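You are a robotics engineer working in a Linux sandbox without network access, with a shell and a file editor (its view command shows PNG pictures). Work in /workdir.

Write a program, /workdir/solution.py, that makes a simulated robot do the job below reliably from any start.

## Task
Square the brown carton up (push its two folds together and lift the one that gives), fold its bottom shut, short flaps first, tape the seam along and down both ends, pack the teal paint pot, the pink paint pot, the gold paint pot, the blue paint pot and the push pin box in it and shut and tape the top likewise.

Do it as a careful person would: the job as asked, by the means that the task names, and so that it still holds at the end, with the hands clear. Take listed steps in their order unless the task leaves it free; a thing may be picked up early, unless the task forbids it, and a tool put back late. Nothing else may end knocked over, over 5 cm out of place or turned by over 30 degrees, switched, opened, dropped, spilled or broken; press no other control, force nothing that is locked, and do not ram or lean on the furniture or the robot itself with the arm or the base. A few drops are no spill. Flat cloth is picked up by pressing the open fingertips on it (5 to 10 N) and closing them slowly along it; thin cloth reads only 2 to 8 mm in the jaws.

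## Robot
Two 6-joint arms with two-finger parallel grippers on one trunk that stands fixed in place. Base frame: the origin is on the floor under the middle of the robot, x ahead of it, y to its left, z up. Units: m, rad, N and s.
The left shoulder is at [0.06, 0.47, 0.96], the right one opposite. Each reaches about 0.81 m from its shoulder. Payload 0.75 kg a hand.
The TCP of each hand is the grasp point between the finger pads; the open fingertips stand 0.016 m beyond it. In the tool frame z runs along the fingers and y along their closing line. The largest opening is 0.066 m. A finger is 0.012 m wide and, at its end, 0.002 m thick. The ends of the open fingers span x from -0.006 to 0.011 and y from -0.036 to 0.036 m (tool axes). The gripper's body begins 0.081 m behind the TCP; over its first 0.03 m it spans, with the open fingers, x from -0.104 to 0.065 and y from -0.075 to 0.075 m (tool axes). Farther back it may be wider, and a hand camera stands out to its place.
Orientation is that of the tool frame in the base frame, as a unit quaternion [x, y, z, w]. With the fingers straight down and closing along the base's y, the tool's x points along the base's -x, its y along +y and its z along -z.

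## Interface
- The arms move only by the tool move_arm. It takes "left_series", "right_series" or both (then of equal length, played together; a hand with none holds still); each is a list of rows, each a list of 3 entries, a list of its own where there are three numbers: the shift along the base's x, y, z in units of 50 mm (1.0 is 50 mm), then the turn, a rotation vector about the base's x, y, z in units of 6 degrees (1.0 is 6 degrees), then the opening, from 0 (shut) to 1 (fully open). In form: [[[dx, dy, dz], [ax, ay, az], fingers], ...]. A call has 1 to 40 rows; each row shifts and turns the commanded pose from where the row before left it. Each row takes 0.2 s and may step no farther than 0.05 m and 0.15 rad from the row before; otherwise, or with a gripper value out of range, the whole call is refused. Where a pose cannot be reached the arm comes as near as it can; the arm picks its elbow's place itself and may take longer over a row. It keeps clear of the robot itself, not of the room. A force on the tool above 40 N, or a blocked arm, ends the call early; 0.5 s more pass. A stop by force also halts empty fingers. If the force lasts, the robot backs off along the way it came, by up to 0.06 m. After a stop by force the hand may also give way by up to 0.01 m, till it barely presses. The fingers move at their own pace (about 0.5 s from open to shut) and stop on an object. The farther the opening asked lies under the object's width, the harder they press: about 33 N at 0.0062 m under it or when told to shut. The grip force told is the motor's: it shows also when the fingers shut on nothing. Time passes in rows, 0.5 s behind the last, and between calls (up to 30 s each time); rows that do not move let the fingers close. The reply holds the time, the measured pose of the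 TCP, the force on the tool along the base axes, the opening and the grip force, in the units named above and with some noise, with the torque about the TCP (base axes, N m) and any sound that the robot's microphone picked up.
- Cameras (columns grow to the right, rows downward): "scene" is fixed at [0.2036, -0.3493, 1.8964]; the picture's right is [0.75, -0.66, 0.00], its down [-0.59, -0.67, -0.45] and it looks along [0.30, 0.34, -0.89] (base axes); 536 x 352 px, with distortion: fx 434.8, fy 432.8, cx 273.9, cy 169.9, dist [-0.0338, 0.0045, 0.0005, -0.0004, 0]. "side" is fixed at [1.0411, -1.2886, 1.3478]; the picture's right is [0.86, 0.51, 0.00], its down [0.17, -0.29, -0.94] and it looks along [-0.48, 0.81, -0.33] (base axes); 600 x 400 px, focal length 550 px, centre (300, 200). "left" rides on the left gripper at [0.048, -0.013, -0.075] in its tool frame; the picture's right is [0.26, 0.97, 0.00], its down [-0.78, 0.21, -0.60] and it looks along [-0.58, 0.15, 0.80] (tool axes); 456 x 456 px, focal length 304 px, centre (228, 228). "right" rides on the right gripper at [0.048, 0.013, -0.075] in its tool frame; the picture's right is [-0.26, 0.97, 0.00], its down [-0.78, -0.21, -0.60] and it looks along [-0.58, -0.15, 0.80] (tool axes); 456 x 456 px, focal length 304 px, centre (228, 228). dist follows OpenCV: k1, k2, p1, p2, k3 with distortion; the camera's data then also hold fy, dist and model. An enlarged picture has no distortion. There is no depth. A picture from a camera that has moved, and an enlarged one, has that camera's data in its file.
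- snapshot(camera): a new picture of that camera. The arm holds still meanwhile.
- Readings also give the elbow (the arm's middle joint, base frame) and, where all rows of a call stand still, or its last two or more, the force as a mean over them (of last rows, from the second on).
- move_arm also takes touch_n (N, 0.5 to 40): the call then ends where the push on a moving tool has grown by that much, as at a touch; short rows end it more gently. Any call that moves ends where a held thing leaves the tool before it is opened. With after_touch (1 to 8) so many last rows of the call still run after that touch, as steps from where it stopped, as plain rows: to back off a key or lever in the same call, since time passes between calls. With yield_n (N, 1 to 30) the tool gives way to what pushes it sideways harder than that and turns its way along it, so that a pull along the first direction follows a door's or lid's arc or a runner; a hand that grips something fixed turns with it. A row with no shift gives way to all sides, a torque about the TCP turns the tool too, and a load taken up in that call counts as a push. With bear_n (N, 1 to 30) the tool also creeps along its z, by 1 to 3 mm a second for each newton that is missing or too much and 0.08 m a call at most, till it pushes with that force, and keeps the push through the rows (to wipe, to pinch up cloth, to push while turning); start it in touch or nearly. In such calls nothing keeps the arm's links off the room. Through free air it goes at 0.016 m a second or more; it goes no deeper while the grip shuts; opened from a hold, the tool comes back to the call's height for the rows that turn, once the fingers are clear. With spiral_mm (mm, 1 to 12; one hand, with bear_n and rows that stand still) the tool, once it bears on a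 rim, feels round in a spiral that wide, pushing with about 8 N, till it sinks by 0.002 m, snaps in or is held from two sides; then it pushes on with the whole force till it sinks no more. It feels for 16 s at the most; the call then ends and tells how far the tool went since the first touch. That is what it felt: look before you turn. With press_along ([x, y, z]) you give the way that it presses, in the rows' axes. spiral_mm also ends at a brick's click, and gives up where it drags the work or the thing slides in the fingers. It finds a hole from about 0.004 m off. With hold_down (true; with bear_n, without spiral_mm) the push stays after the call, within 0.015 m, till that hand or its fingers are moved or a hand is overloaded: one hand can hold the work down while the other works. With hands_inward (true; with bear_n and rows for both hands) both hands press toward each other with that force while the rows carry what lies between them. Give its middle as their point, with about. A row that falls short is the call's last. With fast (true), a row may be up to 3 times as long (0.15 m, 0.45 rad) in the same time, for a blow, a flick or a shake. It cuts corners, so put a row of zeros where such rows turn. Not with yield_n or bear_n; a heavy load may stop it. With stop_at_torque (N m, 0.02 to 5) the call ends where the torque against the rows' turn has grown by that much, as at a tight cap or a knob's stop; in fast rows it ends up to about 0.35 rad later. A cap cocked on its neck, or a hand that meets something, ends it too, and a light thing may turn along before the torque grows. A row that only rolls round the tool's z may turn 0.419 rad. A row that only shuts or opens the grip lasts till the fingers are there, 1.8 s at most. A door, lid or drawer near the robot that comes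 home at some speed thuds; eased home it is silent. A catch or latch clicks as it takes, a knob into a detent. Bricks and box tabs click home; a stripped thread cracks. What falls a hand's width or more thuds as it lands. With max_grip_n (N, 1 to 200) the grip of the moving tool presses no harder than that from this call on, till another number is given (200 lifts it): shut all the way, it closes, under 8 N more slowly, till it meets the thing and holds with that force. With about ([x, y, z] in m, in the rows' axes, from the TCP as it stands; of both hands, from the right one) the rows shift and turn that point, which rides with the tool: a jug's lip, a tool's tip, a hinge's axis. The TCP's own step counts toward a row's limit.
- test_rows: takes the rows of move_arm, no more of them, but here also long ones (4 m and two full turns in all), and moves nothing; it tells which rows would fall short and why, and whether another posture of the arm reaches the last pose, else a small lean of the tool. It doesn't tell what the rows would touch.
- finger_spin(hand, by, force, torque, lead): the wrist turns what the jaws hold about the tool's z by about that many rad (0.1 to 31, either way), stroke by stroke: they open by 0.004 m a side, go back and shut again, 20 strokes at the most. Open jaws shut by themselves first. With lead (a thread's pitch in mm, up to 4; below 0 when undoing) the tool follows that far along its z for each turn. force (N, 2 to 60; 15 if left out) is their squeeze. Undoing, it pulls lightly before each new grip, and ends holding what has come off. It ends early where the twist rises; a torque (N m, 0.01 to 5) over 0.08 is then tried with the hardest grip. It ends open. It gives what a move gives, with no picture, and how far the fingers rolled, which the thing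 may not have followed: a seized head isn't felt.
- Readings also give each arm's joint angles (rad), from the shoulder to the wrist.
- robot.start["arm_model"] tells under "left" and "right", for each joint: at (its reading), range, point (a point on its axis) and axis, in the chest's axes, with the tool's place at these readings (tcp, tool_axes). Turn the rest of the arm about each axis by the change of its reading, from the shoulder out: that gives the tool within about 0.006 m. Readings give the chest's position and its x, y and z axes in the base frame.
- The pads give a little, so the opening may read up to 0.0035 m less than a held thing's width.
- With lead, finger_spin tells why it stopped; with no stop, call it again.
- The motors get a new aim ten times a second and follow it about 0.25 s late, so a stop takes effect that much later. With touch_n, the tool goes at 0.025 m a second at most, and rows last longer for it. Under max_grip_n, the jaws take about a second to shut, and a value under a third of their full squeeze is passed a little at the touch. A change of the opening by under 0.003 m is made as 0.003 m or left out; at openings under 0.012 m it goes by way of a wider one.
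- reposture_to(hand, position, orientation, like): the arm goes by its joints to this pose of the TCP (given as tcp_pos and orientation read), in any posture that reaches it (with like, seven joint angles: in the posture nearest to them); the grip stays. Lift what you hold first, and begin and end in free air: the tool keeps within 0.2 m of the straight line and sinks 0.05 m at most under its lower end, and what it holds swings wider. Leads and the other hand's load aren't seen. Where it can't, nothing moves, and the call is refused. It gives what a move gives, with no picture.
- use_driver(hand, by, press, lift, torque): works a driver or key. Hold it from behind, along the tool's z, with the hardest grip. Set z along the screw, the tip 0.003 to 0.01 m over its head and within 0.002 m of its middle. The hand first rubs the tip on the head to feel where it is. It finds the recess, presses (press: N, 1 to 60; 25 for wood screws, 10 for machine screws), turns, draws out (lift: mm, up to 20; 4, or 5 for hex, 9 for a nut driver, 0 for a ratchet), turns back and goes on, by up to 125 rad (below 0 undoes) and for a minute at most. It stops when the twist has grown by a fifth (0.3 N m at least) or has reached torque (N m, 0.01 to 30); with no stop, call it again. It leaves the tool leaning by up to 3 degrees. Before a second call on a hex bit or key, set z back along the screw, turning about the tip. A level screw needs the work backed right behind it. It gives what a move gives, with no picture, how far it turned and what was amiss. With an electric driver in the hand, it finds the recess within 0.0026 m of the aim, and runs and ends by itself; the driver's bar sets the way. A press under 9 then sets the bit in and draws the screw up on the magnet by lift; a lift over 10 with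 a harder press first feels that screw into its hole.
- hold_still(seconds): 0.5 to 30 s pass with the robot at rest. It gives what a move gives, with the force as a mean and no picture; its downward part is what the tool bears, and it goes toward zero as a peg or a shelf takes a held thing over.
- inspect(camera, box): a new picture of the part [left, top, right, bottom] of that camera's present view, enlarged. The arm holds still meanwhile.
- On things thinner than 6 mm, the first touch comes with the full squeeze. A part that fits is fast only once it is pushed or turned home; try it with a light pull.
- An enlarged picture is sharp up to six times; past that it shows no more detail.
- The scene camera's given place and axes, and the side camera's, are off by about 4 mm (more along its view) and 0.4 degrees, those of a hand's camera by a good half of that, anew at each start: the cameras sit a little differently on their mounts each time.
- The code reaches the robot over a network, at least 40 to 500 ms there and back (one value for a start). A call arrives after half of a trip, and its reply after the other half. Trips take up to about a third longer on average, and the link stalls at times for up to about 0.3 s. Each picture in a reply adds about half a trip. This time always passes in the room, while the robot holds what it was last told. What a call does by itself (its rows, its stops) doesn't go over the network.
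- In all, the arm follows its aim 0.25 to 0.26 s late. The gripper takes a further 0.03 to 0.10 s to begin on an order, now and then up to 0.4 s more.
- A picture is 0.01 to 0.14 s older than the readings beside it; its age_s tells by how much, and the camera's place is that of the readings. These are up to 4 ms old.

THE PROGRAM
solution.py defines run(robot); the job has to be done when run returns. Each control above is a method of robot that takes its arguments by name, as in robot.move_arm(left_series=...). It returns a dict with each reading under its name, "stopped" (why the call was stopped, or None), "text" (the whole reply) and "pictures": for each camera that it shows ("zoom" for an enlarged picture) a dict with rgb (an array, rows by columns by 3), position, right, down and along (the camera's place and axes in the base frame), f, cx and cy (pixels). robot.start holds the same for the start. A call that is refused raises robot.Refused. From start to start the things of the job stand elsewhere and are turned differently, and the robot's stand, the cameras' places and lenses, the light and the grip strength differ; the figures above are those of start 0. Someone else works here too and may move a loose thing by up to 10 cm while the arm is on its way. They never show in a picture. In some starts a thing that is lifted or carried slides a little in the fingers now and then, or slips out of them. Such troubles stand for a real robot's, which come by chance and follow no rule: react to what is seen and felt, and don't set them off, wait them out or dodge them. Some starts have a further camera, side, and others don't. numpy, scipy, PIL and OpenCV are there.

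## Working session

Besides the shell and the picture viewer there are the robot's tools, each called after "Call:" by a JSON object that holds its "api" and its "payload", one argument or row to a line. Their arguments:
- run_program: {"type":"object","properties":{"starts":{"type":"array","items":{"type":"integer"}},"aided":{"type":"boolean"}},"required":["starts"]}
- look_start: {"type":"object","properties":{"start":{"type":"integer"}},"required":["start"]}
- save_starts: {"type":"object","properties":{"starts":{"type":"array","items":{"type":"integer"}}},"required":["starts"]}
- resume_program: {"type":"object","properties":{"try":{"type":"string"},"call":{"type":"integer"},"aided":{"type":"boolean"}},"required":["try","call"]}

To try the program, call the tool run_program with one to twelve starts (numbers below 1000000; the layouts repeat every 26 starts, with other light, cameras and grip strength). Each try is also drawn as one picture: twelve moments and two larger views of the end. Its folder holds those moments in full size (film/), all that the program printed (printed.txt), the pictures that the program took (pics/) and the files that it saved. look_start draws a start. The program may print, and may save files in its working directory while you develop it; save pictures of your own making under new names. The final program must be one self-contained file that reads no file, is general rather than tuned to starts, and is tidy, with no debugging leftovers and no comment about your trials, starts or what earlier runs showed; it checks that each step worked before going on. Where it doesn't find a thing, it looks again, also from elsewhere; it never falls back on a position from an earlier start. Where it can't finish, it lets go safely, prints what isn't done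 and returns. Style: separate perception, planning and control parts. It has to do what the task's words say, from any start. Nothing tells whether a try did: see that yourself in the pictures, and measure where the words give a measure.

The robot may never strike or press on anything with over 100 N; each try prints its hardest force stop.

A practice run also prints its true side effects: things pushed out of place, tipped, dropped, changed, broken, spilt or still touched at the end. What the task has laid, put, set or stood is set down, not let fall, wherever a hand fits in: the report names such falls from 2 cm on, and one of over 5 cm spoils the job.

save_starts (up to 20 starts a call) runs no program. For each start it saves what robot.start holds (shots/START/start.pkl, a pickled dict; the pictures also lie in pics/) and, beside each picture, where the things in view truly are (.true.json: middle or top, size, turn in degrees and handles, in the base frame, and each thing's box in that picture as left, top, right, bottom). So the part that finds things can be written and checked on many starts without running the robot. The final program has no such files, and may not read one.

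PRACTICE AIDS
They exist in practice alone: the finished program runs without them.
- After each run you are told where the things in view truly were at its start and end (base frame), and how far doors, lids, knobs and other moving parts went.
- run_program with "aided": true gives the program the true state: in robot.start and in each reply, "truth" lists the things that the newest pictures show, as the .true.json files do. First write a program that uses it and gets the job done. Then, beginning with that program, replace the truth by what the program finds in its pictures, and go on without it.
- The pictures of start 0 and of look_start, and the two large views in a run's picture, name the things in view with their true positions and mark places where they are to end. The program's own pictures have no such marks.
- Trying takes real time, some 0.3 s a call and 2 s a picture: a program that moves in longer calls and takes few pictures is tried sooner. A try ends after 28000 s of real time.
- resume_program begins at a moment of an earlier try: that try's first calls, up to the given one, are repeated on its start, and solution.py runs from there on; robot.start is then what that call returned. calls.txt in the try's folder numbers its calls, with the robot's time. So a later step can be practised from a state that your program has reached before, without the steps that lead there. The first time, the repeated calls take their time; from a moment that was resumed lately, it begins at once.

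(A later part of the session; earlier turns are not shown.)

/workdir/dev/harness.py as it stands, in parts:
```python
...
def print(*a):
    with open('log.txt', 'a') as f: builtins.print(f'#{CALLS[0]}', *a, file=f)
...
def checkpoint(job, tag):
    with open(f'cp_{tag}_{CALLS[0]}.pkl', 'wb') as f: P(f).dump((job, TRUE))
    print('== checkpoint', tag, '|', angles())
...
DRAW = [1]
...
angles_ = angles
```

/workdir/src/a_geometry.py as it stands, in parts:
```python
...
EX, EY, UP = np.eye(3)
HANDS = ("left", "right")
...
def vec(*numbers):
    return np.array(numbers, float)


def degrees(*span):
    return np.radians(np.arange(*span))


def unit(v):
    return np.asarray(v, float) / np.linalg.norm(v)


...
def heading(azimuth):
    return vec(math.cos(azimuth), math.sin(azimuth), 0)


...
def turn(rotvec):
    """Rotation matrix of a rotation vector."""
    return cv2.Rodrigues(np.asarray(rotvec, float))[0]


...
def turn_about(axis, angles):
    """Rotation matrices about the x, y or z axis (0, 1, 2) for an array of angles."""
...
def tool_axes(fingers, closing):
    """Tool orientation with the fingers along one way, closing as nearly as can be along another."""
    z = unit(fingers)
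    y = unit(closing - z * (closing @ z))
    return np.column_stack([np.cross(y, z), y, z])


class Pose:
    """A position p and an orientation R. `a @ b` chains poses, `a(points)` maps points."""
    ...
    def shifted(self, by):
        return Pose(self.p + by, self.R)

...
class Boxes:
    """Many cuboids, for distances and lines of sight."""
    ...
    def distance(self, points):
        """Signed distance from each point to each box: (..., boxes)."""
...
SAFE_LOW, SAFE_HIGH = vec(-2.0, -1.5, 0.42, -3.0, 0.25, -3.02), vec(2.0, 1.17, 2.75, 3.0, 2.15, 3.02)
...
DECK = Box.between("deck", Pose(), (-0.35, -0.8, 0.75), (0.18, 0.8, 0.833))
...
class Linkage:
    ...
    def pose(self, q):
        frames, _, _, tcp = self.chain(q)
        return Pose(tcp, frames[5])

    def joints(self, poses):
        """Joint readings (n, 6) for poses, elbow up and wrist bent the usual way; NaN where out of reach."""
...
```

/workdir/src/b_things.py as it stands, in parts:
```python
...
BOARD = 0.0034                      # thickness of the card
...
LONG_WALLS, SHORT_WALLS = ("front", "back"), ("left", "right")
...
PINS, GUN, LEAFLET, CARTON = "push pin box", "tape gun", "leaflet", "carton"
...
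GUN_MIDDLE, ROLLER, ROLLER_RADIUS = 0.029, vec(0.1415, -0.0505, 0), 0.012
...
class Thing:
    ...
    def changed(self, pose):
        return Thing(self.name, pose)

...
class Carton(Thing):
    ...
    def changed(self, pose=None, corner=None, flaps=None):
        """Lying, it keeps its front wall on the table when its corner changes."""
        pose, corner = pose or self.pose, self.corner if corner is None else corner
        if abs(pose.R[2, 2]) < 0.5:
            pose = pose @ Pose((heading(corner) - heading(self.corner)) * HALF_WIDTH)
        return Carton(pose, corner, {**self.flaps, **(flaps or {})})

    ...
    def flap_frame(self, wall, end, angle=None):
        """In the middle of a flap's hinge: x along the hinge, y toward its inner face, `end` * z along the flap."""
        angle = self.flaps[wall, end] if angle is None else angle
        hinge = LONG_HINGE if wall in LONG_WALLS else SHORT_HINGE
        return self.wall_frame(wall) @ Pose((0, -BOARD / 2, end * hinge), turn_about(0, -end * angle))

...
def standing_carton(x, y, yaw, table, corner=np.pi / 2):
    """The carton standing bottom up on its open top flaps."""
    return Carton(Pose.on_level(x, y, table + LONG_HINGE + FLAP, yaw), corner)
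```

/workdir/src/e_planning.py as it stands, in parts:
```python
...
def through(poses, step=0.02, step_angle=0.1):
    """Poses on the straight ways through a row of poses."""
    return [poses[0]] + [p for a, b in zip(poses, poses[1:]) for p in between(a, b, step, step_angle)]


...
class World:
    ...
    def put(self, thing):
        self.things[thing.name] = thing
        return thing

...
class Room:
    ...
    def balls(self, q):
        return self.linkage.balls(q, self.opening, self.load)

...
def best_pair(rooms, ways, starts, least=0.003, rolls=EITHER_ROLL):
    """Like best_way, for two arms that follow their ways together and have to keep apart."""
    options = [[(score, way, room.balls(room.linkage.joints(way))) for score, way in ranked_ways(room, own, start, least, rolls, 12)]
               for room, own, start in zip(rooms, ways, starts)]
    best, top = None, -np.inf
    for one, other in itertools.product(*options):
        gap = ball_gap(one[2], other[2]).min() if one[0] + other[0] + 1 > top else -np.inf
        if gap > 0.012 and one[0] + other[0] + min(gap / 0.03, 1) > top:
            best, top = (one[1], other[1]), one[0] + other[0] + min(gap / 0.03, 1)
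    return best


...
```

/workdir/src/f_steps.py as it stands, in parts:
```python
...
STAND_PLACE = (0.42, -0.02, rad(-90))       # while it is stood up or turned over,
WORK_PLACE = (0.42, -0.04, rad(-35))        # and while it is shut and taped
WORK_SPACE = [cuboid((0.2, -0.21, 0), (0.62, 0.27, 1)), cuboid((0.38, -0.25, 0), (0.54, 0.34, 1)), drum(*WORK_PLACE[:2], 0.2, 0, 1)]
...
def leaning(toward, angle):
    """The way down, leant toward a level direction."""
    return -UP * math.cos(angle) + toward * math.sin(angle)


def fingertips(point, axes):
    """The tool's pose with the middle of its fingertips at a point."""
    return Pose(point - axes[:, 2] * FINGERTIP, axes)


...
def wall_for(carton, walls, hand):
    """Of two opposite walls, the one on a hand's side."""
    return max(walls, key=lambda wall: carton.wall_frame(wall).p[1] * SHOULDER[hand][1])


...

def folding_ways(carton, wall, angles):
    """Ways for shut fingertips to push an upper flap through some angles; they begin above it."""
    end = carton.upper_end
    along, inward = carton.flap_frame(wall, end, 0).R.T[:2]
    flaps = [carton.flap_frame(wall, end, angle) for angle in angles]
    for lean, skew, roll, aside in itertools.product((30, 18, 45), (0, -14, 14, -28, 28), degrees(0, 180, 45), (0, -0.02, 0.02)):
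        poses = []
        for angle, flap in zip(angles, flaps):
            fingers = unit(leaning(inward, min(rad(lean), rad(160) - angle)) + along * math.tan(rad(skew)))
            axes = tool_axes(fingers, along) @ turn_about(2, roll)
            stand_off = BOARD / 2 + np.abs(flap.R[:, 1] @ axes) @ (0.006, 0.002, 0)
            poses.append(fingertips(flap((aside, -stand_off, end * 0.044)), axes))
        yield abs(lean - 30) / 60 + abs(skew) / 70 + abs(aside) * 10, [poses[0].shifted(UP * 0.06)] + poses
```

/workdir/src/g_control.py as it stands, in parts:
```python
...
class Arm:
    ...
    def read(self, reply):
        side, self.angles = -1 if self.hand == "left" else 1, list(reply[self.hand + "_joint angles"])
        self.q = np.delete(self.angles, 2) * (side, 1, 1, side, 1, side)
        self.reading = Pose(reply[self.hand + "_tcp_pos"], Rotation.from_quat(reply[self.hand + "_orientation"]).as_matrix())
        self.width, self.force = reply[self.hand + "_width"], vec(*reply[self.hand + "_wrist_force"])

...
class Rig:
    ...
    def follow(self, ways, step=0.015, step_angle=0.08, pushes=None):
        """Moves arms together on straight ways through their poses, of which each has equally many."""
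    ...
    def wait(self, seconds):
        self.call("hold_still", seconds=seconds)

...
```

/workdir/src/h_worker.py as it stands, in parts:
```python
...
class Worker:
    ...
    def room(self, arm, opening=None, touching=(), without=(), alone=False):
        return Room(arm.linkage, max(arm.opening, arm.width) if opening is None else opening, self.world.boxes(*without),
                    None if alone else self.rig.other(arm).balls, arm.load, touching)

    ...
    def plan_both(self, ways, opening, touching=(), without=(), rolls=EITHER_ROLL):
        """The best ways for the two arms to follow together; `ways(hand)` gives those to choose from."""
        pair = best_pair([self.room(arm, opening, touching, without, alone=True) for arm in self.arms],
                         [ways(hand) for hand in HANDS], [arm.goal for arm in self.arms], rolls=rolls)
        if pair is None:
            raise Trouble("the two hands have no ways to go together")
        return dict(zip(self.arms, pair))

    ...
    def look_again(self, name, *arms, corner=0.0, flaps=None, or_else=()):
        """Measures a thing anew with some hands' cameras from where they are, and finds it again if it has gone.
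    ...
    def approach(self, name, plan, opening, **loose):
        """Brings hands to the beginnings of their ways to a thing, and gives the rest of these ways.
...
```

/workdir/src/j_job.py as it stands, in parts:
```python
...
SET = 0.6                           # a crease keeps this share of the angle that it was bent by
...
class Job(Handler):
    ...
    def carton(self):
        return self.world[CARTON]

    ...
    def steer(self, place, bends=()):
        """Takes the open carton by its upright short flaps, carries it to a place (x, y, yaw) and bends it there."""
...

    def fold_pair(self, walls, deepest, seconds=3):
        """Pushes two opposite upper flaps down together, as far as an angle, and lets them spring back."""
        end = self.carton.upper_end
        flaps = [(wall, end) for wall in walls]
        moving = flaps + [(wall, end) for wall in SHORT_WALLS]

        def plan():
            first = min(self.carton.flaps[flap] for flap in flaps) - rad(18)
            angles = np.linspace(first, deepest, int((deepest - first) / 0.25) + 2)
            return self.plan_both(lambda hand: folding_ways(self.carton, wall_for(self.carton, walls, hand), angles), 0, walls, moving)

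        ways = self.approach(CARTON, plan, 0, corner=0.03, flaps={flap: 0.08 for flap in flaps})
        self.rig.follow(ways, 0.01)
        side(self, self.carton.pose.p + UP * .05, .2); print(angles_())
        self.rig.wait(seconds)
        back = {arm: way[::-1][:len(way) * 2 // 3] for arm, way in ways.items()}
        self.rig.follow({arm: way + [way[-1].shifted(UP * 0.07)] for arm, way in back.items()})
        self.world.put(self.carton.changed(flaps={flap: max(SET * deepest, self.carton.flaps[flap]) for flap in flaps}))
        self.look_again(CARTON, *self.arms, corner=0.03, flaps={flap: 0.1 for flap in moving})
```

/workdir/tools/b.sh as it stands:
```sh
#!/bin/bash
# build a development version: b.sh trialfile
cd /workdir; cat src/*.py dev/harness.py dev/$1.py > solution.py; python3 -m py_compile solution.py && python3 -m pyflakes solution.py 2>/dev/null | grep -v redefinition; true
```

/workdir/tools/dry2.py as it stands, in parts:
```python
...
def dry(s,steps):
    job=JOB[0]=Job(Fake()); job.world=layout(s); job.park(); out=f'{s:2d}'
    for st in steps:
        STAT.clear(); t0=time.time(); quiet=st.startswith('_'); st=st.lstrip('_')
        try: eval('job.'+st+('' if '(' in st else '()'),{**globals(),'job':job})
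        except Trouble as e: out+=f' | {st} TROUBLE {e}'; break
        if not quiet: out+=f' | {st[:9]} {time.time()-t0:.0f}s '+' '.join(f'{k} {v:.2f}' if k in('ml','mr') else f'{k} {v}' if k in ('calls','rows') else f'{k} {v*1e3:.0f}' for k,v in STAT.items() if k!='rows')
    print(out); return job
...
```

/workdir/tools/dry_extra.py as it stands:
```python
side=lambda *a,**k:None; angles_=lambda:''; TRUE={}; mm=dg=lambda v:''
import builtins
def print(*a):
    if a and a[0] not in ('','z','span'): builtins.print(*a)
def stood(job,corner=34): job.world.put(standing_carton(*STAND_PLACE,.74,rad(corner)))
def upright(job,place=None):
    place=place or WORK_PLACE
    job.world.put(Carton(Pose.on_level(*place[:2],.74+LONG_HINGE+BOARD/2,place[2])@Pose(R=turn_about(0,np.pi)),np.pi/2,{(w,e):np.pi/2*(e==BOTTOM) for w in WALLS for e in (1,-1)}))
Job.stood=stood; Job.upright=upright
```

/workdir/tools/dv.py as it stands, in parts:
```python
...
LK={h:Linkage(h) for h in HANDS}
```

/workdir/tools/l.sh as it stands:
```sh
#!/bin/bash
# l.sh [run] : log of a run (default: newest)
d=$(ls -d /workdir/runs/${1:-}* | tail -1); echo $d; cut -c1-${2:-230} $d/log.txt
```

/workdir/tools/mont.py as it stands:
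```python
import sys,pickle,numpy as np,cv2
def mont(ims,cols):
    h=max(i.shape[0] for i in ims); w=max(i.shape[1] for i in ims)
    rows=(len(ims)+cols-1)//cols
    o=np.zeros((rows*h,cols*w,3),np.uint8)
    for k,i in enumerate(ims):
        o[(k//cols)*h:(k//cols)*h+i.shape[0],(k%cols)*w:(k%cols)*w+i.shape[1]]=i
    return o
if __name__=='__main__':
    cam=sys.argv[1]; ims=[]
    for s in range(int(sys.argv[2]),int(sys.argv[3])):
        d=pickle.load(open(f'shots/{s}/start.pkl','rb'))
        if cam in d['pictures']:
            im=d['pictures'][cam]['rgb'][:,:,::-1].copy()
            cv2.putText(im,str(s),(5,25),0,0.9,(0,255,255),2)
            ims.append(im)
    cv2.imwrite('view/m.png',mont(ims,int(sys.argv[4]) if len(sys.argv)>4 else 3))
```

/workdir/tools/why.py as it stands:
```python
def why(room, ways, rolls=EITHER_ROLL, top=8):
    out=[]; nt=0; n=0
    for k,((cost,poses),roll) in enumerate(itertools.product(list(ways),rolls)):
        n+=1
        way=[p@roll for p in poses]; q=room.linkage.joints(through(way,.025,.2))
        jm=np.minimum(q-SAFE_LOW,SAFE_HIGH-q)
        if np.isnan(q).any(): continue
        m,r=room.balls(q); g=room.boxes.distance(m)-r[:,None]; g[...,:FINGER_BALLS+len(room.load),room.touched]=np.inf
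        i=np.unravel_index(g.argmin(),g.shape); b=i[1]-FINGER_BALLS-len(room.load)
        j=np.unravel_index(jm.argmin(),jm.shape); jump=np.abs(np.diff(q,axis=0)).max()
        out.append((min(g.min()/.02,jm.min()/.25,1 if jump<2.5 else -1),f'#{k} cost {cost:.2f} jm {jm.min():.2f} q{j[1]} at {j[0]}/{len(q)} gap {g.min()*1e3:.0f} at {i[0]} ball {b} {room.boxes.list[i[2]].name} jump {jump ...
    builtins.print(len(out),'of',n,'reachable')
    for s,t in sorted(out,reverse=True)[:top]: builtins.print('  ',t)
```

```bash
cd /workdir; sed -n '172,238p;278,310p' dev/lib0.py; cat dev/e33.py; cat runs/062*/log.txt runs/063*/log.txt runs/064*/log.txt 2>/dev/null | cut -c1-200 | head -120
```

```text
def tip(p,R): return p-R[:,2]*.016

def gunframe(t):
    a=rad(t['yaw']); return A(t['centre']),Rz(a)
BETA=35; GRIP=A([-.042,-.0176,-.014]); ROLLER=A([.1415,-.0505,0])
G2T=np.diag([1.,-1,-1])   # tool axes in the gun frame
def gunpose(roller,m,phi):
    """TCP pose for the roller's middle at roller, moving along m, tilt phi (negative: handle leads)"""
    m=unit(m); dn=A([0,0,-1.]); gx=dn*np.cos(rad(phi))+m*np.sin(rad(phi)); gy=-m*np.cos(rad(phi))+dn*np.sin(rad(phi))
    G=np.c_[gx,gy,np.cross(gx,gy)]
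    return A(roller)+G@(GRIP-ROLLER),G@G2T
def pickgun(b):
    c,G=gunframe(b.TT['red tape gun']); p=c+G@GRIP; R=G@G2T
    b.go('right',(p+[0,0,.12],R,1))
    b.go('right',(p+[0,0,.04],R,1))
    e=b.p['right']-b.cmd['right'][0]; e[2]=0
    b.go('right',(p-e+[0,0,.004],R,1),v=.012); b.go('right',(p-e-[0,0,.03],R,1),v=.004,touch_n=6)
    b.go('right',(None,None,0))
    b.go('right',(p+[0,0,.2],R,0),v=.02)
    return p,R
from scipy.optimize import least_squares
def guntrue(b,G0=None):
    t=b.TT['red tape gun']; c=A(t['centre']); hd=A(t['handles'][0])-c
    if 'red tape gun' not in b.T: print('   (stale gun)')
    if G0 is None: G0=b.R["right"]@G2T@Ry(rad(BETA))
    def res(v):
        G=rv(v)@G0
        return np.r_[(G@[-.0931,-.0176,0]-hd)/.0006,(deg(math.acos(np.clip(G[2,2],-1,1)))-t['tilt'])/.4,wrap(math.atan2(G[1,0],G[0,0])-rad(t['yaw']))*math.hypot(G[0,0],G[1,0])/.006,v*.5]
    G=rv(least_squares(res,np.zeros(3)).x)@G0
    return c,G
def inhand(b,say=True):
    c,G=guntrue(b); p,R=b.p['right'],b.R['right']
    b.hold=(G.T@(p-c),G.T@R)
    if say: print('   inhand',(b.hold[0]*1e3).round(1),np.degrees(logR(b.hold[1]@G2T)).round(1),'roller',((c+G@ROLLER)*1e3).round(1),'axis',G[:,2].round(3),'gx',G[:,0].round(2))
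    return c+G@ROLLER,G
def gunG(m,phi):
    m=unit(m); dn=A([0,0,-1.]); gx=dn*np.cos(rad(phi))+m*np.sin(rad(phi)); gy=-m*np.cos(rad(phi))+dn*np.sin(rad(phi))
    return np.c_[gx,gy,np.cross(gx,gy)]
def gp(b,roller,m,phi):
    G=gunG(m,phi)
    return A(roller)+G@(b.hold[0]-ROLLER),G@b.hold[1]

FLIP=np.diag([-1.,-1,1])
def track(h,poses,branch=1):
    qs=[]
    for p,R in poses:
        s=[q for q in ik(h,p,R) if q[4]*branch>0]
        if not s: return None
        if qs and np.abs(s[0]-qs[-1]).max()>2: return None
        qs.append(s[0])
    return A(qs)
def report(h,poses):
    for f in (0,1):
        for br in (1,-1):
            q=track(h,[(p,R@FLIP if f else R) for p,R in poses],br)
            print('   flip',f,'branch',br,None if q is None else (q.min(0).round(2),q.max(0).round(2)))
def bestflip(h,poses,branch=1):
    c=[]
    for F in (np.eye(3),FLIP):
        q=track(h,[(p,R@F) for p,R in poses],branch)
        c.append((np.inf if q is None else np.abs(q[:,5]).max(),F))
    return min(c,key=lambda x:x[0])[1]
Z=A([0,0,1.]); ex=A([1,0,0.]); ey=A([0,1,0.])
def box(b,top=.914):
    t=b.T['inside']; a=t['yaw']; a=(a+90)%180-90
    L=Rz(rad(a))[:,0]; c=A(t['top']); c[2]=top
    return c,L,np.cross(Z,L)
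def seam(s,h=.109,r=.012):
    """point and normal (L,Z) of the roller's centre; s from the far edge's start (negative: far wall)"""
    q=np.pi/2*r
    if s<0: return A([h+r,s]),A([1.,0])
    if s<q: n=A([np.cos(s/r),np.sin(s/r)]); return A([h,0])+r*n,n
    s-=q
    if s<2*h: return A([h-s,r]),A([0,1.])
    s-=2*h
    if s<q: n=A([-np.sin(s/r),np.cos(s/r)]); return A([-h,0])+r*n,n
    return A([-h-r,q-s]),A([-1.,0])
def rollerat(g):
    b=g.b; G=b.R['right']@b.hold[1].T
    return (b.p['right']+G@(ROLLER-b.hold[0])-g.c)@g.B
def stroke(g,ss,psi,press=.022,look=()):
    b=g.b
    for s in ss:
        P,n=seam(s); t=A([-n[1],n[0]]); g.bt=getattr(g,'bt',0)
        Q=P-n*press+t*g.bt
        g.to((Q[0],Q[1],psi(s)),v=.012,quiet=True); r=rollerat(g)
        d=P-r[[0,2]]; g.bt=np.clip(g.bt+.6*d@t,-.03,.035); g.e=g.e-g.W*r[1]*.7
        print(f'  #{b.n} s {s*1e3:.0f} r',(r*1e3).round(0),'bt',round(g.bt*1e3),'F',(b.F['right']@g.B).round(0),'w',round(b.w['right']*1e3,1),'q',np.degrees(b.q['right'][3:5]).round(0))
        if any(abs(s-x)<1e-4 for x in look): g.look(P[0]*.8,r=.12)
def run(robot):
    b=Bot(robot); h='right'; D=[]
    p=A([.42,-.3,1.05]); R=tool(-Z+ex*.3,y=ey)
    b.goq(h,p,R,1,branch=1)
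    q0=[q for q in ik(h,p,R) if q[4]>0][0]
    print('q0',q0)
    def to(q,rest=0):
        P,Q=fk(h,q); b.play({h:b.path(h,[(P,Q,1)],.03,.1)+[(P,Q,1)]*rest},quiet=True)
        r=b.last; pf,Rf=fk(h,b.q[h])
        print(((q-q0)*1e3).round(0),'err',((b.q[h]-q)*1e3).round(0),'fk-read',((pf-b.p[h])*1e3).round(1),np.degrees(logR(Rf@b.R[h].T)).round(1),'F',b.F[h],r[h+'_wrist_torque'])
    for a in (.1,.2,.19,.18,.17,.16,.15,.14,.12,.1,.05,0,.01,.02,.03,.04,.05,.06,.08,.1):
        to(q0+a*A([1,-1,1,1,1,1]))
    to(q0+.1*A([1,-1,1,1,1,1]),10); to(q0+.1*A([1,-1,1,1,1,1]),20)
    to(q0); to(q0,10); to(q0,20)
   inhand [-61.  -13.1 -16.3] [  4.2 -40.6  -6. ] roller [ 545.6 -109.6  865.4] axis [-0.535 -0.844  0.048] gx [-0.16  0.04 -0.99]
  #194 start r [131.  -5. -49.] cmd [134.  -0. -44.] F [-4. -5. -3.] w 19.4 q [31. 63.]
  #195 wall r [117. -13. -52.] cmd [ 91.  -0. -32.] F [12. 13. -2.] w 19.6 q [21. 48.]
   TXT ['heard: rip']
  #196 wall r [115.  -9. -48.] cmd [ 76.  11. -32.] F [ 3. -7. -9.] w 19.8 q [18. 47.]
    roller [124. -13. -47.] axis [ 0.05 -1.    0.05] psi -5 hold [-58. -10. -17.] [  9. -41. -11.] carton [0. 0.] -33.0
   TXT ['heard: rip']
  #198 up r [115.   1. -30.] cmd [ 76.  19. -20.] F [  0. -14.  -9.] w 19.8 q [14. 49.]
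   TXT ['heard: rip']
  #199 up r [114.   4. -17.] cmd [76. 20. -8.] F [  0. -15. -11.] w 19.8 q [14. 52.]
  #200 up r [114.   4.  -4.] cmd [76. 20.  4.] F [ -0. -13.  -8.] w 19.8 q [13. 54.]
   TXT ['heard: rip']
  #201 up r [102.  11.   8.] cmd [76. 19.  9.] F [ -1. -10.  -4.] w 19.8 q [13. 55.]
  #202 up r [78. 16.  9.] cmd [76. 13. 14.] F [ 5. 15.  6.] w 19.8 q [14. 56.]
    roller [84. 17. 11.] axis [ 0.03 -1.    0.  ] psi -4 hold [-58. -12. -17.] [  6. -41.  -9.] carton [0. 0.] -33.0
    roller [86. 18. 11.] axis [-0.01 -1.    0.  ] psi -5 hold [-58. -12. -17.] [  4. -41.  -9.] carton [0. 0.] -33.0
   TXT ['heard: rip']
  #205 down r [76. 12.  9.] cmd [76.  4.  0.] F [ 4. 10. 10.] w 19.6 q [15. 51.]
  #206 down r [76.  9.  9.] cmd [ 76.  -3. -10.] F [ 3. 10. 11.] w 19.6 q [16. 48.]
    roller [81. 10. 11.] axis [ 0.02 -1.   -0.05] psi -4 hold [-58. -11. -17.] [  6. -41.  -8.] carton [1. 1.] -33.0
  #208 top r [74.  1.  8.] cmd [ 64.  -7. -10.] F [ 4.  9. 11.] w 19.6 q [13. 45.]
  #209 top r [69.  1.  8.] cmd [ 52.  -6. -10.] F [ 5.  6. 12.] w 19.6 q [11. 45.]
   TXT ['heard: rip']
  #210 top r [56.  3.  7.] cmd [ 40.  -4. -10.] F [ 5.  7. 12.] w 19.6 q [10. 44.]
   TXT ['heard: rip']
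  #211 top r [43.  3.  7.] cmd [ 28.  -4. -10.] F [ 3.  7. 11.] w 19.6 q [ 8. 43.]
    roller [45.  2. 12.] axis [ 0.03 -1.   -0.04] psi -7 hold [-56. -10. -17.] [  7. -41.  -9.] carton [0. 1.] -33.0
    roller [45.  2. 12.] axis [ 0.03 -1.   -0.04] psi -7 hold [-56. -10. -17.] [  7. -41.  -9.] carton [0. 1.] -33.0
   ANG bB=90.3 bT=8.2 bW=92.5 fB=90.3 lB=90.0 lT=-0.5 lW=87.5 rB=90.0 [0.439, -0.033, 0.906] -33.0
   inhand [-55.9  -9.8 -17.1] [  7.1 -41.1  -8.5] roller [477.2 -57.1 925.6] axis [-0.518 -0.855 -0.037] gx [ 0.12 -0.03 -0.99]
  #214 start r [45.  1. 12.] cmd [30. -6. -6.] F [ 4.  7. 12.] w 19.6 q [ 8. 43.]
#215 l p 450 103 957 e 6 -5 -8 | 2 0 1 F 8 -7 0 w 65.9
   ANG bB=90.3 bT=2.8 bW=92.5 fB=90.3 lB=90.0 lT=-0.5 lW=87.5 rB=90.0 [0.433, -0.037, 0.906] -34.0
   q [-0.73  0.33  1.5  -0.09  0.88  0.21] -> [-0.62  0.66  1.08 -0.73  1.11 -1.24]
#217 l p 475 26 963 e 1 -4 -3 | 3 1 -1 F -11 8 -1 w 0.0
#218 l p 477 22 922 e 3 -8 26 | 0 0 -1 F -1 3 17 w 0.0
    roller [37. -6. 11.] axis [-0.02 -1.    0.  ] psi -6 hold [-56. -10. -17.] [  5. -39.  -7.] carton [-3. -9.] -34.0
   ANG bB=90.3 bT=0.9 bW=92.5 fB=90.3 lB=90.0 lT=-0.5 lW=87.5 rW=87.5 [0.431, -0.039, 0.906] -34.0
  #219 top r [39.  0. 11.] cmd [30. -6. -6.] F [ 2.  3. 10.] w 19.6 q [ 8. 43.]
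   TXT ['heard: rip']
  #220 top r [29.  1. 10.] cmd [15. -6. -6.] F [ 3.  7. 10.] w 19.4 q [ 1. 43.]
   TXT ['heard: rip']
  #221 top r [15.  1.  9.] cmd [-0. -5. -6.] F [3. 6. 9.] w 19.4 q [-6. 42.]
   TXT ['heard: rip']
  #222 top r [-1.  2.  8.] cmd [-15.  -3.  -6.] F [2. 5. 9.] w 19.4 q [-16.  42.]
   TXT ['heard: rip']
  #223 top r [-19.   1.   7.] cmd [-30.  -3.  -6.] F [1. 2. 6.] w 19.4 q [-26.  43.]
   TXT ['heard: rip']
  #224 top r [-34.  -0.   5.] cmd [-45.  -1.  -6.] F [ 1. -1.  4.] w 19.4 q [-36.  46.]
  #225 top r [-45.   0.   5.] cmd [-60.   1.  -6.] F [ 3. -8.  1.] w 19.4 q [-44.  49.]
    roller [-52.  -1.  11.] axis [-0.03 -1.    0.  ] psi -27 hold [-48. -10. -17.] [  7. -40.  -7.] carton [ -3. -10.] -34.0
   TXT ['heard: rip']
  #227 top r [-60.   2.   4.] cmd [-75.   3.  -6.] F [ 3. -9.  1.] w 19.4 q [-48.  52.]
   TXT ['heard: rip']
  #228 top r [-77.   2.   3.] cmd [-90.   3.  -6.] F [ 4. -8.  0.] w 19.4 q [-54.  56.]
   TXT ['heard: rip']
  #229 top r [-83.   3.   3.] cmd [-96.   4.  -6.] F [ 6. -8. -1.] w 19.4 q [-59.  59.]
  #230 top r [-88.   4.   3.] cmd [-102.    4.   -6.] F [  6. -10.   0.] w 19.4 q [-61.  61.]
  #231 top r [-104.    3.   -3.] cmd [-108.    4.   -6.] F [ 3. -9. -6.] w 19.4 q [-61.  62.]
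    roller [-119.    2.   -1.] axis [-0.02 -1.   -0.  ] psi -40 hold [-46.  -7. -18.] [  7. -40.  -6.] carton [ -2. -10.] -34.0
    roller [-119.    2.   -2.] axis [-0.02 -1.   -0.  ] psi -40 hold [-47.  -7. -18.] [  7. -40.  -6.] carton [ -2. -10.] -34.0
   ANG bB=90.3 bT=0.4 bW=92.6 fB=90.3 lB=90.0 lW=87.4 rB=90.0 rW=87.4 [0.432, -0.04, 0.906] -34.0
   inhand [-43.8 -11.8 -18. ] [  6.3 -41.   -6.7] roller [339.8  33.2 912.4] axis [-0.565 -0.825 -0.001] gx [ 0.53 -0.36 -0.76]
  #234 start r [-117.    9.   -2.] cmd [-117.   11.    2.] F [ 1. -1. -2.] w 19.4 q [-61.  62.]
  #235 edge r [-119.    6.  -27.] cmd [-125.   11.  -20.] F [  8. -11.  -5.] w 19.4 q [-71.  68.]
    roller [-121.    9.  -24.] axis [-0.01 -1.    0.  ] psi -52 hold [-41. -14. -17.] [  5. -41.  -6.] carton [0. 0.] -34.0
  #237 press r [-108.    4.  -39.] cmd [-105.    8.  -20.] F [-9. 14. -5.] w 19.4 q [-72.  66.]
  #238 press r [-102.    3.  -38.] cmd [-95.   7. -20.] F [-10.  12.  -6.] w 19.4 q [-72.  65.]
    roller [-117.    2.  -48.] axis [-0.04 -1.   -0.  ] psi -47 hold [-42. -13. -18.] [  5. -40.  -0.] carton [0. 0.] -34.0
  #240 wall r [-101.    3.  -45.] cmd [-95.   7. -32.] F [-6.  8. -3.] w 19.4 q [-73.  64.]
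  #241 wall r [-101.    3.  -51.] cmd [-95.   6. -44.] F [-6.  6. -2.] w 19.4 q [-74.  64.]
  #242 wall r [-101.    3.  -59.] cmd [-95.   6. -56.] F [-3.  2. -1.] w 19.4 q [-75.  63.]
    roller [-118.    2.  -69.] axis [-0.03 -1.   -0.02] psi -46 hold [-42. -11. -18.] [  6. -40.  -1.] carton [ 1. -1.] -34.0
  #244 cut r [-105.    2.  -70.] cmd [-95.   5. -56.] F [-9. 10. -5.] w 19.4 q [-71.  59.]
    roller [-122.   -0.  -79.] axis [-0.04 -1.   -0.  ] psi -41 hold [-43. -12. -18.] [  5. -39.  -1.] carton [ 1. -0.] -34.0
  #246 cut r [-113.    3.  -68.] cmd [-95.   5. -56.] F [-9. 10. -4.] w 19.4 q [-65.  54.]
    roller [-131.   -1.  -77.] axis [-0.02 -1.    0.02] psi -33 hold [-45.  -9. -18.] [  6. -39.  -1.] carton [2. 0.] -34.0
  #248 cut r [-123.    4.  -63.] cmd [-95.   4. -56.] F [-10.  10.  -1.] w 19.4 q [-58.  48.]
    roller [-142.   -2.  -73.] axis [-0.03 -1.    0.02] psi -24 hold [-48.  -9. -18.] [  6. -38.  -1.] carton [ 3. -1.] -34.0
  #250 cut r [-131.    5.  -57.] cmd [-95.   3. -56.] F [-11.   8.   1.] w 19.4 q [-48.  43.]
    roller [-151.   -4.  -65.] axis [ 0.01 -1.    0.03] psi -16 hold [-50.  -8. -18.] [  7. -38.  -2.] carton [4. 0.] -34.0
  #252 off r [-139.   -8.  -63.] cmd [-145.    1.  -56.] F [  6. -10.  -5.] w 19.4 q [-50.  49.]
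   TXT ['heard: snap']
  #253 off r [-168.   -0.  -63.] cmd [-175.    7.  -56.] F [  5. -11.  -5.] w 19.4 q [-50.  52.]
    roller [-188.   -7.  -70.] axis [-0.06 -1.    0.05] psi -18 hold [-49.  -9. -18.] [  6. -38.  -1.] carton [4. 0.] -33.0
    roller [-188.   -7.  -70.] axis [-0.06 -1.    0.05] psi -18 hold [-49.  -9. -18.] [  6. -38.  -1.] carton [4. 0.] -33.0
   ANG bB=90.2 bT=0.7 bW=92.5 fB=90.2 lB=89.9 lW=87.5 rB=89.9 rW=87.5 [0.435, -0.042, 0.906] -33.0
```

```bash
cd /workdir; cat > /tmp/a.py <<'EOF'
exec(open('/workdir/tools/dv.py').read())
G2T=np.diag([1.,-1,-1])
def gp(c,L,l,z,psi,hold):
    m=-L; psi=rad(psi); gx=-UP*math.cos(psi)+m*math.sin(psi); gy=-m*math.cos(psi)-UP*math.sin(psi); G=np.c_[gx,gy,np.cross(gx,gy)]
    return Pose(c+L*l+UP*z-G@ROLLER,G)@hold
W=[(.15,.05,0),(.15,-.05,0),(.076,-.03,0),(.076,0.015,0),(.04,-.006,-5),(-.05,-.006,-30),(-.1,-.006,-45),(-.125,-.02,-66),(-.095,-.056,-68),(-.095,-.056,-26),(-.175,-.056,-26),(-.175,.03,-26)]
for beta in (35,41,47):
  hold=Pose((-.052,-.011,-.017),turn(np.radians([5,-beta,-6]))@G2T)
  for x,y in ((.42,-.04),(.40,-.04),(.40,-.08),(.40,0)):
    out=f'{beta} {x} {y}: '
    for yaw in (-25,-35,-45,-55,-65,-90):
        o=''
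        for top in (.914,.839):
            P=through([gp(vec(x,y,top),heading(rad(yaw)),*w,hold) for w in W]); q=LK['right'].joints(P); jm=np.minimum(q-SAFE_LOW,SAFE_HIGH-q)
            m,r=LK['right'].balls(q,.02); g=(Boxes([DECK]).distance(m)[...,0]-r).min()
            if np.isnan(q).any(): o+=' nan    '; continue
            j=np.unravel_index(jm.argmin(),jm.shape); o+=f' {jm.min():.2f}q{j[1]}'+('J' if np.abs(np.diff(q,axis=0)).max()>2 else '')+(f'd{g*1e3:.0f}' if g<.02 else '')
        out+=f' [{yaw}{o}]'
    print(out)
EOF
OMP_NUM_THREADS=1 python3 /tmp/a.py
```

```text
35 0.42 -0.04:  [-25 0.07q2 -0.04q4d-3] [-35 0.25q4 0.02q4d-3] [-45 nan     nan    ] [-55 nan     nan    ] [-65 nan     nan    ] [-90 nan     nan    ]
35 0.4 -0.04:  [-25 0.18q4 -0.05q4d-3] [-35 0.24q4 0.01q4d-3] [-45 nan     nan    ] [-55 nan     nan    ] [-65 nan     nan    ] [-90 nan     nan    ]
35 0.4 -0.08:  [-25 0.14q4 -0.09q4d-3] [-35 0.20q4 -0.04q4d-3] [-45 0.17q4 -0.05q4d-3] [-55 nan     nan    ] [-65 nan     nan    ] [-90 nan     nan    ]
35 0.4 0:  [-25 0.05q2 0.02q4d-3] [-35 0.19q1 0.07q4d-3] [-45 nan     nan    ] [-55 nan     nan    ] [-65 nan     nan    ] [-90 nan     nan    ]
41 0.42 -0.04:  [-25 nan     0.13q4d0] [-35 0.31q2 0.19q4d0] [-45 nan     nan    ] [-55 nan     nan    ] [-65 nan     nan    ] [-90 nan     nan    ]
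41 0.4 -0.04:  [-25 -0.00q2 0.12q4d0] [-35 0.30q0 0.18q4d0] [-45 nan     nan    ] [-55 nan     nan    ] [-65 nan     nan    ] [-90 nan     nan    ]
41 0.4 -0.08:  [-25 0.23q0 0.07q4d0] [-35 0.29q0 0.13q4d0] [-45 0.15q1 0.08q1d0] [-55 nan     nan    ] [-65 nan     nan    ] [-90 nan     nan    ]
41 0.4 0:  [-25 nan     0.19q4d0] [-35 nan     -0.04q1d0] [-45 nan     nan    ] [-55 nan     nan    ] [-65 nan     nan    ] [-90 nan     nan    ]
47 0.42 -0.04:  [-25 nan     0.09q2d4] [-35 -0.07q2 0.14q1d4] [-45 nan     nan    ] [-55 nan     nan    ] [-65 nan     nan    ] [-90 nan     nan    ]
47 0.4 -0.04:  [-25 nan     0.25q0d4] [-35 0.21q1 0.13q1d4] [-45 nan     nan    ] [-55 nan     nan    ] [-65 nan     nan    ] [-90 nan     nan    ]
47 0.4 -0.08:  [-25 nan     0.23q0d4] [-35 0.29q0 0.28q1d4] [-45 nan     nan    ] [-55 nan     nan    ] [-65 nan     nan    ] [-90 nan     nan    ]
47 0.4 0:  [-25 nan     0.04q2d4] [-35 nan     nan    ] [-45 nan     nan    ] [-55 nan     nan    ] [-65 nan     nan    ] [-90 nan     nan    ]
```

```bash
cd /workdir; python3 - <<'EOF'
s=open('src/f_steps.py').read()
i=s.index('def folding_ways')
s=s[:i]+'''def folding_ways(carton, wall, angles):
    """Ways for shut fingertips to push an upper flap through some angles, inward or outward; they begin above it."""
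    end, side = carton.upper_end, np.sign(angles[-1] - angles[0])
    leans, lever = ((30, 18, 45), 0.044) if side > 0 else ((0, -12), 0.055)
    along, inward = carton.flap_frame(wall, end, 0).R.T[:2]
    flaps = [carton.flap_frame(wall, end, angle) for angle in angles]
    for lean, skew, roll, aside in itertools.product(leans, (0, -14, 14, -28, 28), degrees(0, 180, 45), (0, -0.02, 0.02)):
        poses = []
        for angle, flap in zip(angles, flaps):
            fingers = unit(leaning(inward, min(rad(lean), rad(160) - angle)) + along * math.tan(rad(skew)))
            axes = tool_axes(fingers, along) @ turn_about(2, roll)
            stand_off = BOARD / 2 + np.abs(flap.R[:, 1] @ axes) @ (0.006, 0.002, 0)
            poses.append(fingertips(flap((aside, -side * stand_off, end * lever)), axes))
        yield abs(lean - leans[0]) / 60 + abs(skew) / 70 + abs(aside) * 10, [poses[0].shifted(UP * 0.06)] + poses
'''
s=s.replace("WORK_PLACE = (0.42, -0.04, rad(-35))","WORK_PLACE = (0.405, -0.045, rad(-35))")
open('src/f_steps.py','w').write(s)
s=open('src/j_job.py').read()
i=s.index('    def fold_pair')
s=s[:i]+'''    def fold_pair(self, walls, farthest, seconds=3):
        """Pushes two opposite upper flaps together, inward or outward as far as an angle, and lets them spring back."""
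        end, side = self.carton.upper_end, np.sign(farthest)
        flaps = [(wall, end) for wall in walls]
        moving = flaps + [(wall, end) for wall in SHORT_WALLS if side > 0]

        def plan():
            first = side * (min(side * self.carton.flaps[flap] for flap in flaps) - rad(18))
            angles = np.linspace(first, farthest, int(abs(farthest - first) / 0.25) + 2)
            return self.plan_both(lambda hand: folding_ways(self.carton, wall_for(self.carton, walls, hand), angles), 0, walls, moving)

        ways = self.approach(CARTON, plan, 0, corner=0.03, flaps={flap: 0.08 for flap in flaps})
        self.rig.follow(ways, 0.01)
        side_(self, self.carton.pose.p + UP * .05, .2); print(angles_())
        self.rig.wait(seconds)
        back = {arm: way[::-1][:len(way) * 2 // 3] for arm, way in ways.items()}
        self.rig.follow({arm: way + [way[-1].shifted(UP * 0.07)] for arm, way in back.items()})
        self.world.put(self.carton.changed(flaps={flap: SET * farthest for flap in flaps}))
        self.look_again(CARTON, *self.arms, corner=0.03, flaps={flap: 0.15 for flap in moving})
'''
open('src/j_job.py','w').write(s)
EOF
echo "side_ = side" >> dev/harness.py; sed -i 's/^side=lambda/side_=side=lambda/' tools/dry_extra.py
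OMP_NUM_THREADS=1 python3 tools/dry2.py 4,8 _make_room _stood 'steer(WORK_PLACE,np.radians((151,90)))' 'fold_pair(LONG_WALLS,rad(-60))' 'fold_pair(SHORT_WALLS,rad(148))' 'fold_pair(LONG_WALLS,rad(122))' _park _upright  'fold_pair(LONG_WALLS,rad(-70))' 'fold_pair(SHORT_WALLS,rad(-60))' 'fold_pair(SHORT_WALLS,rad(125))' 'fold_pair(LONG_WALLS,rad(122))'
```

```text
 4 | steer(WOR 0s calls 8 ml 0.11 mr 0.28 | fold_pair(LONG_WALLS,rad(-60)) TROUBLE the two hands have no ways to go together
 8 | steer(WOR 0s calls 8 ml 0.11 mr 0.28 | fold_pair(LONG_WALLS,rad(-60)) TROUBLE the two hands have no ways to go together
```

```bash
cd /workdir; cat > /tmp/a.py <<'EOF'
import sys; sys.argv=['x']; __name__='x'
exec(open('/workdir/tools/dry2.py').read()); exec(open('/workdir/tools/why.py').read())
job=dry(4,['_make_room'])
for place in [WORK_PLACE]:
  for walls,deep in ((LONG_WALLS,-60),):
    job.world.put(standing_carton(*place,.74))
    for hand in HANDS:
        arm=job.rig.arms[hand]; w=wall_for(job.carton,walls,hand)
        builtins.print(np.round(place[:2],2),round(math.degrees(place[2])),hand,w,end=' ')
        why(job.room(arm,0,walls,[(w,1) for w in walls],True),folding_ways(job.carton,w,np.linspace(rad(18),rad(deep),7)),top=5)
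EOF
OMP_NUM_THREADS=1 python3 /tmp/a.py
```

```text
 4
[ 0.4  -0.04] -35 left back 56 of 240 reachable
   #93 cost 0.60 jm 0.28 q5 at 3/10 gap 25 at 9 ball 5 ('left', 1) jump 0.1
   #92 cost 0.60 jm 0.30 q2 at 0/10 gap 28 at 9 ball 6 ('left', 1) jump 0.1
   #88 cost 0.60 jm 0.60 q4 at 9/10 gap 28 at 3 ball 15 ('left', 1) jump 0.1
   #86 cost 0.60 jm 0.30 q2 at 0/10 gap 41 at 3 ball 15 ('left', 1) jump 0.1
   #84 cost 0.40 jm 0.48 q2 at 0/10 gap 31 at 3 ball 15 ('left', 1) jump 0.1
[ 0.4  -0.04] -35 right front 215 of 240 reachable
   #99 cost 0.60 jm 0.43 q4 at 0/10 gap 24 at 9 ball 5 ('left', 1) jump 0.1
   #97 cost 0.40 jm 0.46 q4 at 0/10 gap 20 at 9 ball 5 ('left', 1) jump 0.1
   #95 cost 0.60 jm 0.32 q4 at 0/10 gap 23 at 9 ball 5 ('right', 1) jump 0.1
   #93 cost 0.60 jm 0.39 q4 at 0/10 gap 25 at 9 ball 5 ('right', 1) jump 0.1
   #92 cost 0.60 jm 0.38 q4 at 0/10 gap 28 at 9 ball 6 ('right', 1) jump 0.1
```

```bash
cd /workdir; sed -i 's/else ((0, -12), 0.055)/else ((12, 0), 0.055)/' src/f_steps.py; sed -i 's/least, rolls, 12)\]/least, rolls, 24)]/' src/e_planning.py
OMP_NUM_THREADS=1 python3 tools/dry2.py 4,8 _make_room _stood 'steer(WORK_PLACE,np.radians((151,90)))' 'fold_pair(LONG_WALLS,rad(-60))' 'fold_pair(SHORT_WALLS,rad(148))' 'fold_pair(LONG_WALLS,rad(122))' _park _upright  'fold_pair(LONG_WALLS,rad(-70))' 'fold_pair(SHORT_WALLS,rad(-60))' 'fold_pair(SHORT_WALLS,rad(125))' 'fold_pair(LONG_WALLS,rad(122))'
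```

```text
 4 | steer(WOR 0s calls 8 ml 0.11 mr 0.28 | fold_pair 1s calls 5 ml 0.32 mr 0.28 | fold_pair 2s calls 5 ml 0.34 mr 0.32 | fold_pair 1s calls 5 ml 0.34 mr 0.29 | fold_pair 1s calls 5 ml 0.44 mr 0.52 | fold_pair 1s calls 5 ml 0.46 arms 13 mr 0.40 | fold_pair 2s calls 5 ml 0.29 mr 0.23 | fold_pair 2s calls 5 ml 0.35 mr 0.26
 8 | steer(WOR 0s calls 8 ml 0.11 mr 0.28 | fold_pair 1s calls 5 ml 0.32 mr 0.28 | fold_pair 2s calls 5 ml 0.34 mr 0.32 | fold_pair 1s calls 5 ml 0.34 mr 0.29 | fold_pair 1s calls 5 ml 0.44 mr 0.52 | fold_pair 1s calls 5 ml 0.46 arms 13 mr 0.40 | fold_pair 2s calls 5 ml 0.29 mr 0.23 | fold_pair 2s calls 5 ml 0.35 mr 0.26
```

```bash
cd /workdir; cat > dev/t6.py <<'EOF'
RESUME=('081_start4','stood')
def trial(job):
    DRAW[0]=1
    job.steer(WORK_PLACE,np.radians((151,90))); checkpoint(job,'square')
    job.fold_pair(LONG_WALLS,rad(-60),.5); checkpoint(job,'splayed')
    job.fold_pair(SHORT_WALLS,rad(148)); checkpoint(job,'short')
    job.fold_pair(LONG_WALLS,rad(122)); checkpoint(job,'long')
EOF
tools/b.sh t6
```

```text
(no output)
```

Call:
{"api": "resume_program", "payload": {
  "try": "081_start4",
  "call": 120,
  "aided": true
}}

```text
start 4: the program ran to its end; ended at 461 s after 55 calls; force stops 0; side effects: none; picture: runs/085_start4/film.png
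truly, at the start (base frame, m): brown carton middle [0.463, 0.092, 0.742], turned -93.0 degrees; teal paint pot middle [0.59, 0.215, 0.76], turned -79.0 degrees; brown carton inside top [0.421, 0.095, 0.818], turned -93.0 degrees; pink paint pot middle [0.61, 0.322, 0.76], turned -102.0 degrees; gold paint pot middle [0.499, -0.312, 0.76], turned -84.0 degrees; blue paint pot middle [0.743, -0.344, 0.76], turned -105.0 degrees; push pin box middle [0.463, 0.29, 0.757], turned -90.0 degrees; brown carton left bottom flap middle [0.382, 0.127, 0.748], turned to 0.0 degrees (shut 90.0, open 0.0); brown carton back bottom flap middle [0.369, -0.053, 0.751], turned to 0.0 degrees (shut 90.0, open 0.0); brown carton front bottom flap middle [0.377, 0.097, 0.742], turned to 0.0 degrees (shut 90.0, open 0.0); brown carton left wall middle [0.464, 0.123, 0.748], turned to 2.0 degrees (shut 90.0, open 0.0); brown carton back wall middle [0.455, -0.057, 0.751], turned to 178.0 degrees (shut 90.0, open 0.0); brown carton left top flap middle [0.547, 0.118, 0.748], turned to 0.0 degrees (shut 90.0, open 0.0); brown carton front top flap middle [0.549, 0.088, 0.742], turned to 0.0 degrees (shut 90.0, open 0.0); brown carton back top flap middle [0.542, -0.062, 0.751], turned to 0.0 degrees (shut 90.0, open 0.0)
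truly, at the end (base frame, m): brown carton middle [0.412, -0.072, 0.864], turned -10.0 degrees; teal paint pot middle [0.331, 0.354, 0.76], turned -79.0 degrees; brown carton inside top [0.426, 0.003, 0.906], turned -10.0 degrees; pink paint pot middle [0.61, 0.322, 0.76], turned -102.0 degrees; gold paint pot middle [0.499, -0.312, 0.76], turned -84.0 degrees; blue paint pot middle [0.743, -0.344, 0.76], turned -105.0 degrees; push pin box middle [0.454, 0.403, 0.757], turned -55.0 degrees; red tape gun middle [0.505, -0.478, 0.769], turned 4.0 degrees
truly, parts that move: brown carton left bottom flap turns from 90 (shut) to 0 (open) degrees: 0 at the start, -0.9 to 12.7 on the way, 0.7 at the end; brown carton back bottom flap turns from 90 (shut) to 0 (open) degrees: 0 at the start, -41.1 to 0 on the way, -19 at the end; brown carton front bottom flap turns from 90 (shut) to 0 (open) degrees: 0 at the start, -41.7 to 0.4 on the way, -18.7 at the end; brown carton left wall turns from 90 (shut) to 0 (open) degrees: 2 at the start, 2 to 135 on the way, 59 at the end; brown carton back wall turns from 90 (shut) to 0 (open) degrees: 178 at the start, 45 to 178 on the way, 121 at the end; brown carton left top flap turns from 90 (shut) to 0 (open) degrees: 0 at the start, -1.3 to 0 on the way, -1.2 at the end; brown carton front top flap turns from 90 (shut) to 0 (open) degrees: 0 at the start, -0.5 to 1.3 on the way, 1.3 at the end; brown carton back top flap turns from 90 (shut) to 0 (open) degrees: 0 at the start, -0.7 to 3.1 on the way, -0.7 at the end
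```

```bash
cd /workdir; tools/l.sh "" 260
```

```text
/workdir/runs/085_start4
#125    measure share 0.88 of 432 EST corner 32.4 bT=1 bB=-7 lT=-1 lB=2 front 381.6 47.2 863.8 yaw -88.5 | TRUE bB=-7 lT=-1 lW=33 rW=33 front ([0.382, 0.045, 0.864], -89.0, 90)
#138    measure share 0.82 of 521 EST corner 89.3 bB=-6 lT=1 lB=2 front 360.5 -112.5 863.8 yaw -34.1 | TRUE bB=-7 lT=-1 lW=89 rW=89 front ([0.362, -0.118, 0.864], -34.0, 90)
#138 == checkpoint square | TRUE bB=-7 lT=-1 lW=89 rW=89
#143    measure share 0.83 of 489 EST corner 88.6 bB=-7 lT=1 lB=2 front 358.9 -112.3 863.8 yaw -34.1 | TRUE bB=-7 bT=1 lW=89 rW=89 front ([0.362, -0.118, 0.864], -34.0, 90)
#149 TRUE bB=-41 bT=3 fB=-42 lW=94 rW=94
#154    measure share 0.75 of 467 EST corner 89.1 bB=-37 fB=-35 lT=1 lB=2 front 348.0 -113.3 863.8 yaw -39.5 | TRUE bB=-20 bT=2 fB=-21 lW=91 rW=91 front ([0.353, -0.121, 0.864], -40.0, 90)
#154 == checkpoint splayed | TRUE bB=-20 bT=2 fB=-21 lW=91 rW=91
#161    measure share 0.84 of 608 EST corner 90.9 bB=-37 fB=-35 lT=1 front 351.3 -116.4 863.8 yaw -39.6 | TRUE bB=-20 fB=-21 lT=-1 lW=91 rW=91 front ([0.353, -0.121, 0.864], -40.0, 90)
#166 TRUE bB=-30 fB=-19 lB=12 lW=28 rB=4 rW=28
#171    measure share 0.09 of 451 EST corner 91.0 bB=-37 fB=-35 lT=1 lB=88 rB=88 front 348.9 -118.7 863.8 yaw -39.9 | TRUE bB=-26 fB=-18 lB=2 lT=-1 lW=43 rB=1 rW=43 front ([0.33, -0.119, 0.957], 0.0, 89)
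#171    measure share 0.10 of 440 EST corner 90.8 bB=-37 fB=-35 lT=1 lB=89 rB=88 front 487.7 -95.1 863.8 yaw -7.0 | TRUE bB=-26 fB=-18 lB=2 lT=-1 lW=43 rB=1 rW=43 front ([0.33, -0.119, 0.957], 0.0, 89)
#175    measure share 0.19 of 163 EST corner 90.7 bB=-37 fB=-35 lT=1 lB=89 rB=89 front 436.0 -3.1 863.8 yaw -91.0 | TRUE  front ([0.412, -0.072, 0.864], -10.0, 90)
#175 Traceback (most recent call last):
  File "solution.py", line 1701, in run
    try: trial(job)
         ~~~~~^^^^^
  File "solution.py", line 1711, in trial
    job.fold_pair(SHORT_WALLS,rad(148)); checkpoint(job,'short')
    ~~~~~~~~~~~~~^^^^^^^^^^^^^^^^^^^^^^
  File "solution.py", line 1620, in fold_pair
    self.look_again(CARTON, *self.arms, corner=0.03, flaps={flap: 0.15 for flap in moving})
    ~~~~~~~~~~~~~~~^^^^^^^^^^^^^^^^^^^^^^^^^^^^^^^^^^^^^^^^^^^^^^^^^^^^^^^^^^^^^^^^^^^^^^^^
  File "solution.py", line 1384, in look_again
    raise Trouble("the carton is not as it should be")
<run_path>.Trouble: the carton is not as it should be

#175 end, cpu 7.8 TRUE 
```

```bash
cd /workdir; ls runs/085_start4 runs/085_start4/pics; cat tools/z.py
```

```text
runs/085_start4:
calls.txt
cp_splayed_154.pkl
cp_square_138.pkl
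film
film.png
fit_125_cart0.png
fit_125_cart1.png
fit_125_cart2.png
fit_138_cart0.png
fit_138_cart1.png
fit_138_cart2.png
fit_143_cart0.png
fit_143_cart1.png
fit_143_cart2.png
fit_154_cart0.png
fit_154_cart1.png
fit_154_cart2.png
fit_161_cart0.png
fit_161_cart1.png
fit_161_cart2.png
fit_171_cart0.png
fit_171_cart1.png
fit_171_cart2.png
fit_175_cart0.png
log.txt
pics
printed.txt
rec.pkl
solution.py

runs/085_start4/pics:
154_zoom.json
154_zoom.png
157_left.json
157_left.png
158_right.json
158_right.png
160_zoom.json
160_zoom.png
172_left.json
172_left.png
173_right.json
173_right.png
174_zoom.json
174_zoom.png
178_left.json
178_left.png
179_right.json
179_right.png
180_zoom.json
180_zoom.png
186_zoom.json
186_zoom.png
189_left.json
189_left.png
190_right.json
190_right.png
191_zoom.json
191_zoom.png
197_left.json
197_left.png
198_right.json
198_right.png
199_zoom.json
199_zoom.png
205_zoom.json
205_zoom.png
208_left.json
208_left.png
209_right.json
209_right.png
210_zoom.json
210_zoom.png
215_zoom.json
215_zoom.png
import sys; sys.path.insert(0,'tools')
from mont import mont
import cv2,glob
# usage: z.py run pattern cols [scale] [from] [to]
run=sorted(glob.glob(f'runs/{sys.argv[1]}*'))[-1]
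f=sorted(glob.glob(run+'/'+sys.argv[2]))
sc=float(sys.argv[4]) if len(sys.argv)>4 else 1
if len(sys.argv)>6: f=f[int(sys.argv[5]):int(sys.argv[6])]
elif len(sys.argv)>5: f=f[int(sys.argv[5]):]
print([x.split('/')[-1] for x in f])
ims=[]
for x in f:
    im=cv2.resize(cv2.imread(x),None,fx=sc,fy=sc,interpolation=cv2.INTER_AREA)
    cv2.putText(im,x.split('/')[-1][:-4],(3,14),0,0.5,(0,255,255),1)
    ims.append(im)
import numpy as np
if not ims: ims=[np.zeros((20,20,3),"uint8")]
cv2.imwrite('view/m.png',mont(ims,int(sys.argv[3])))
```

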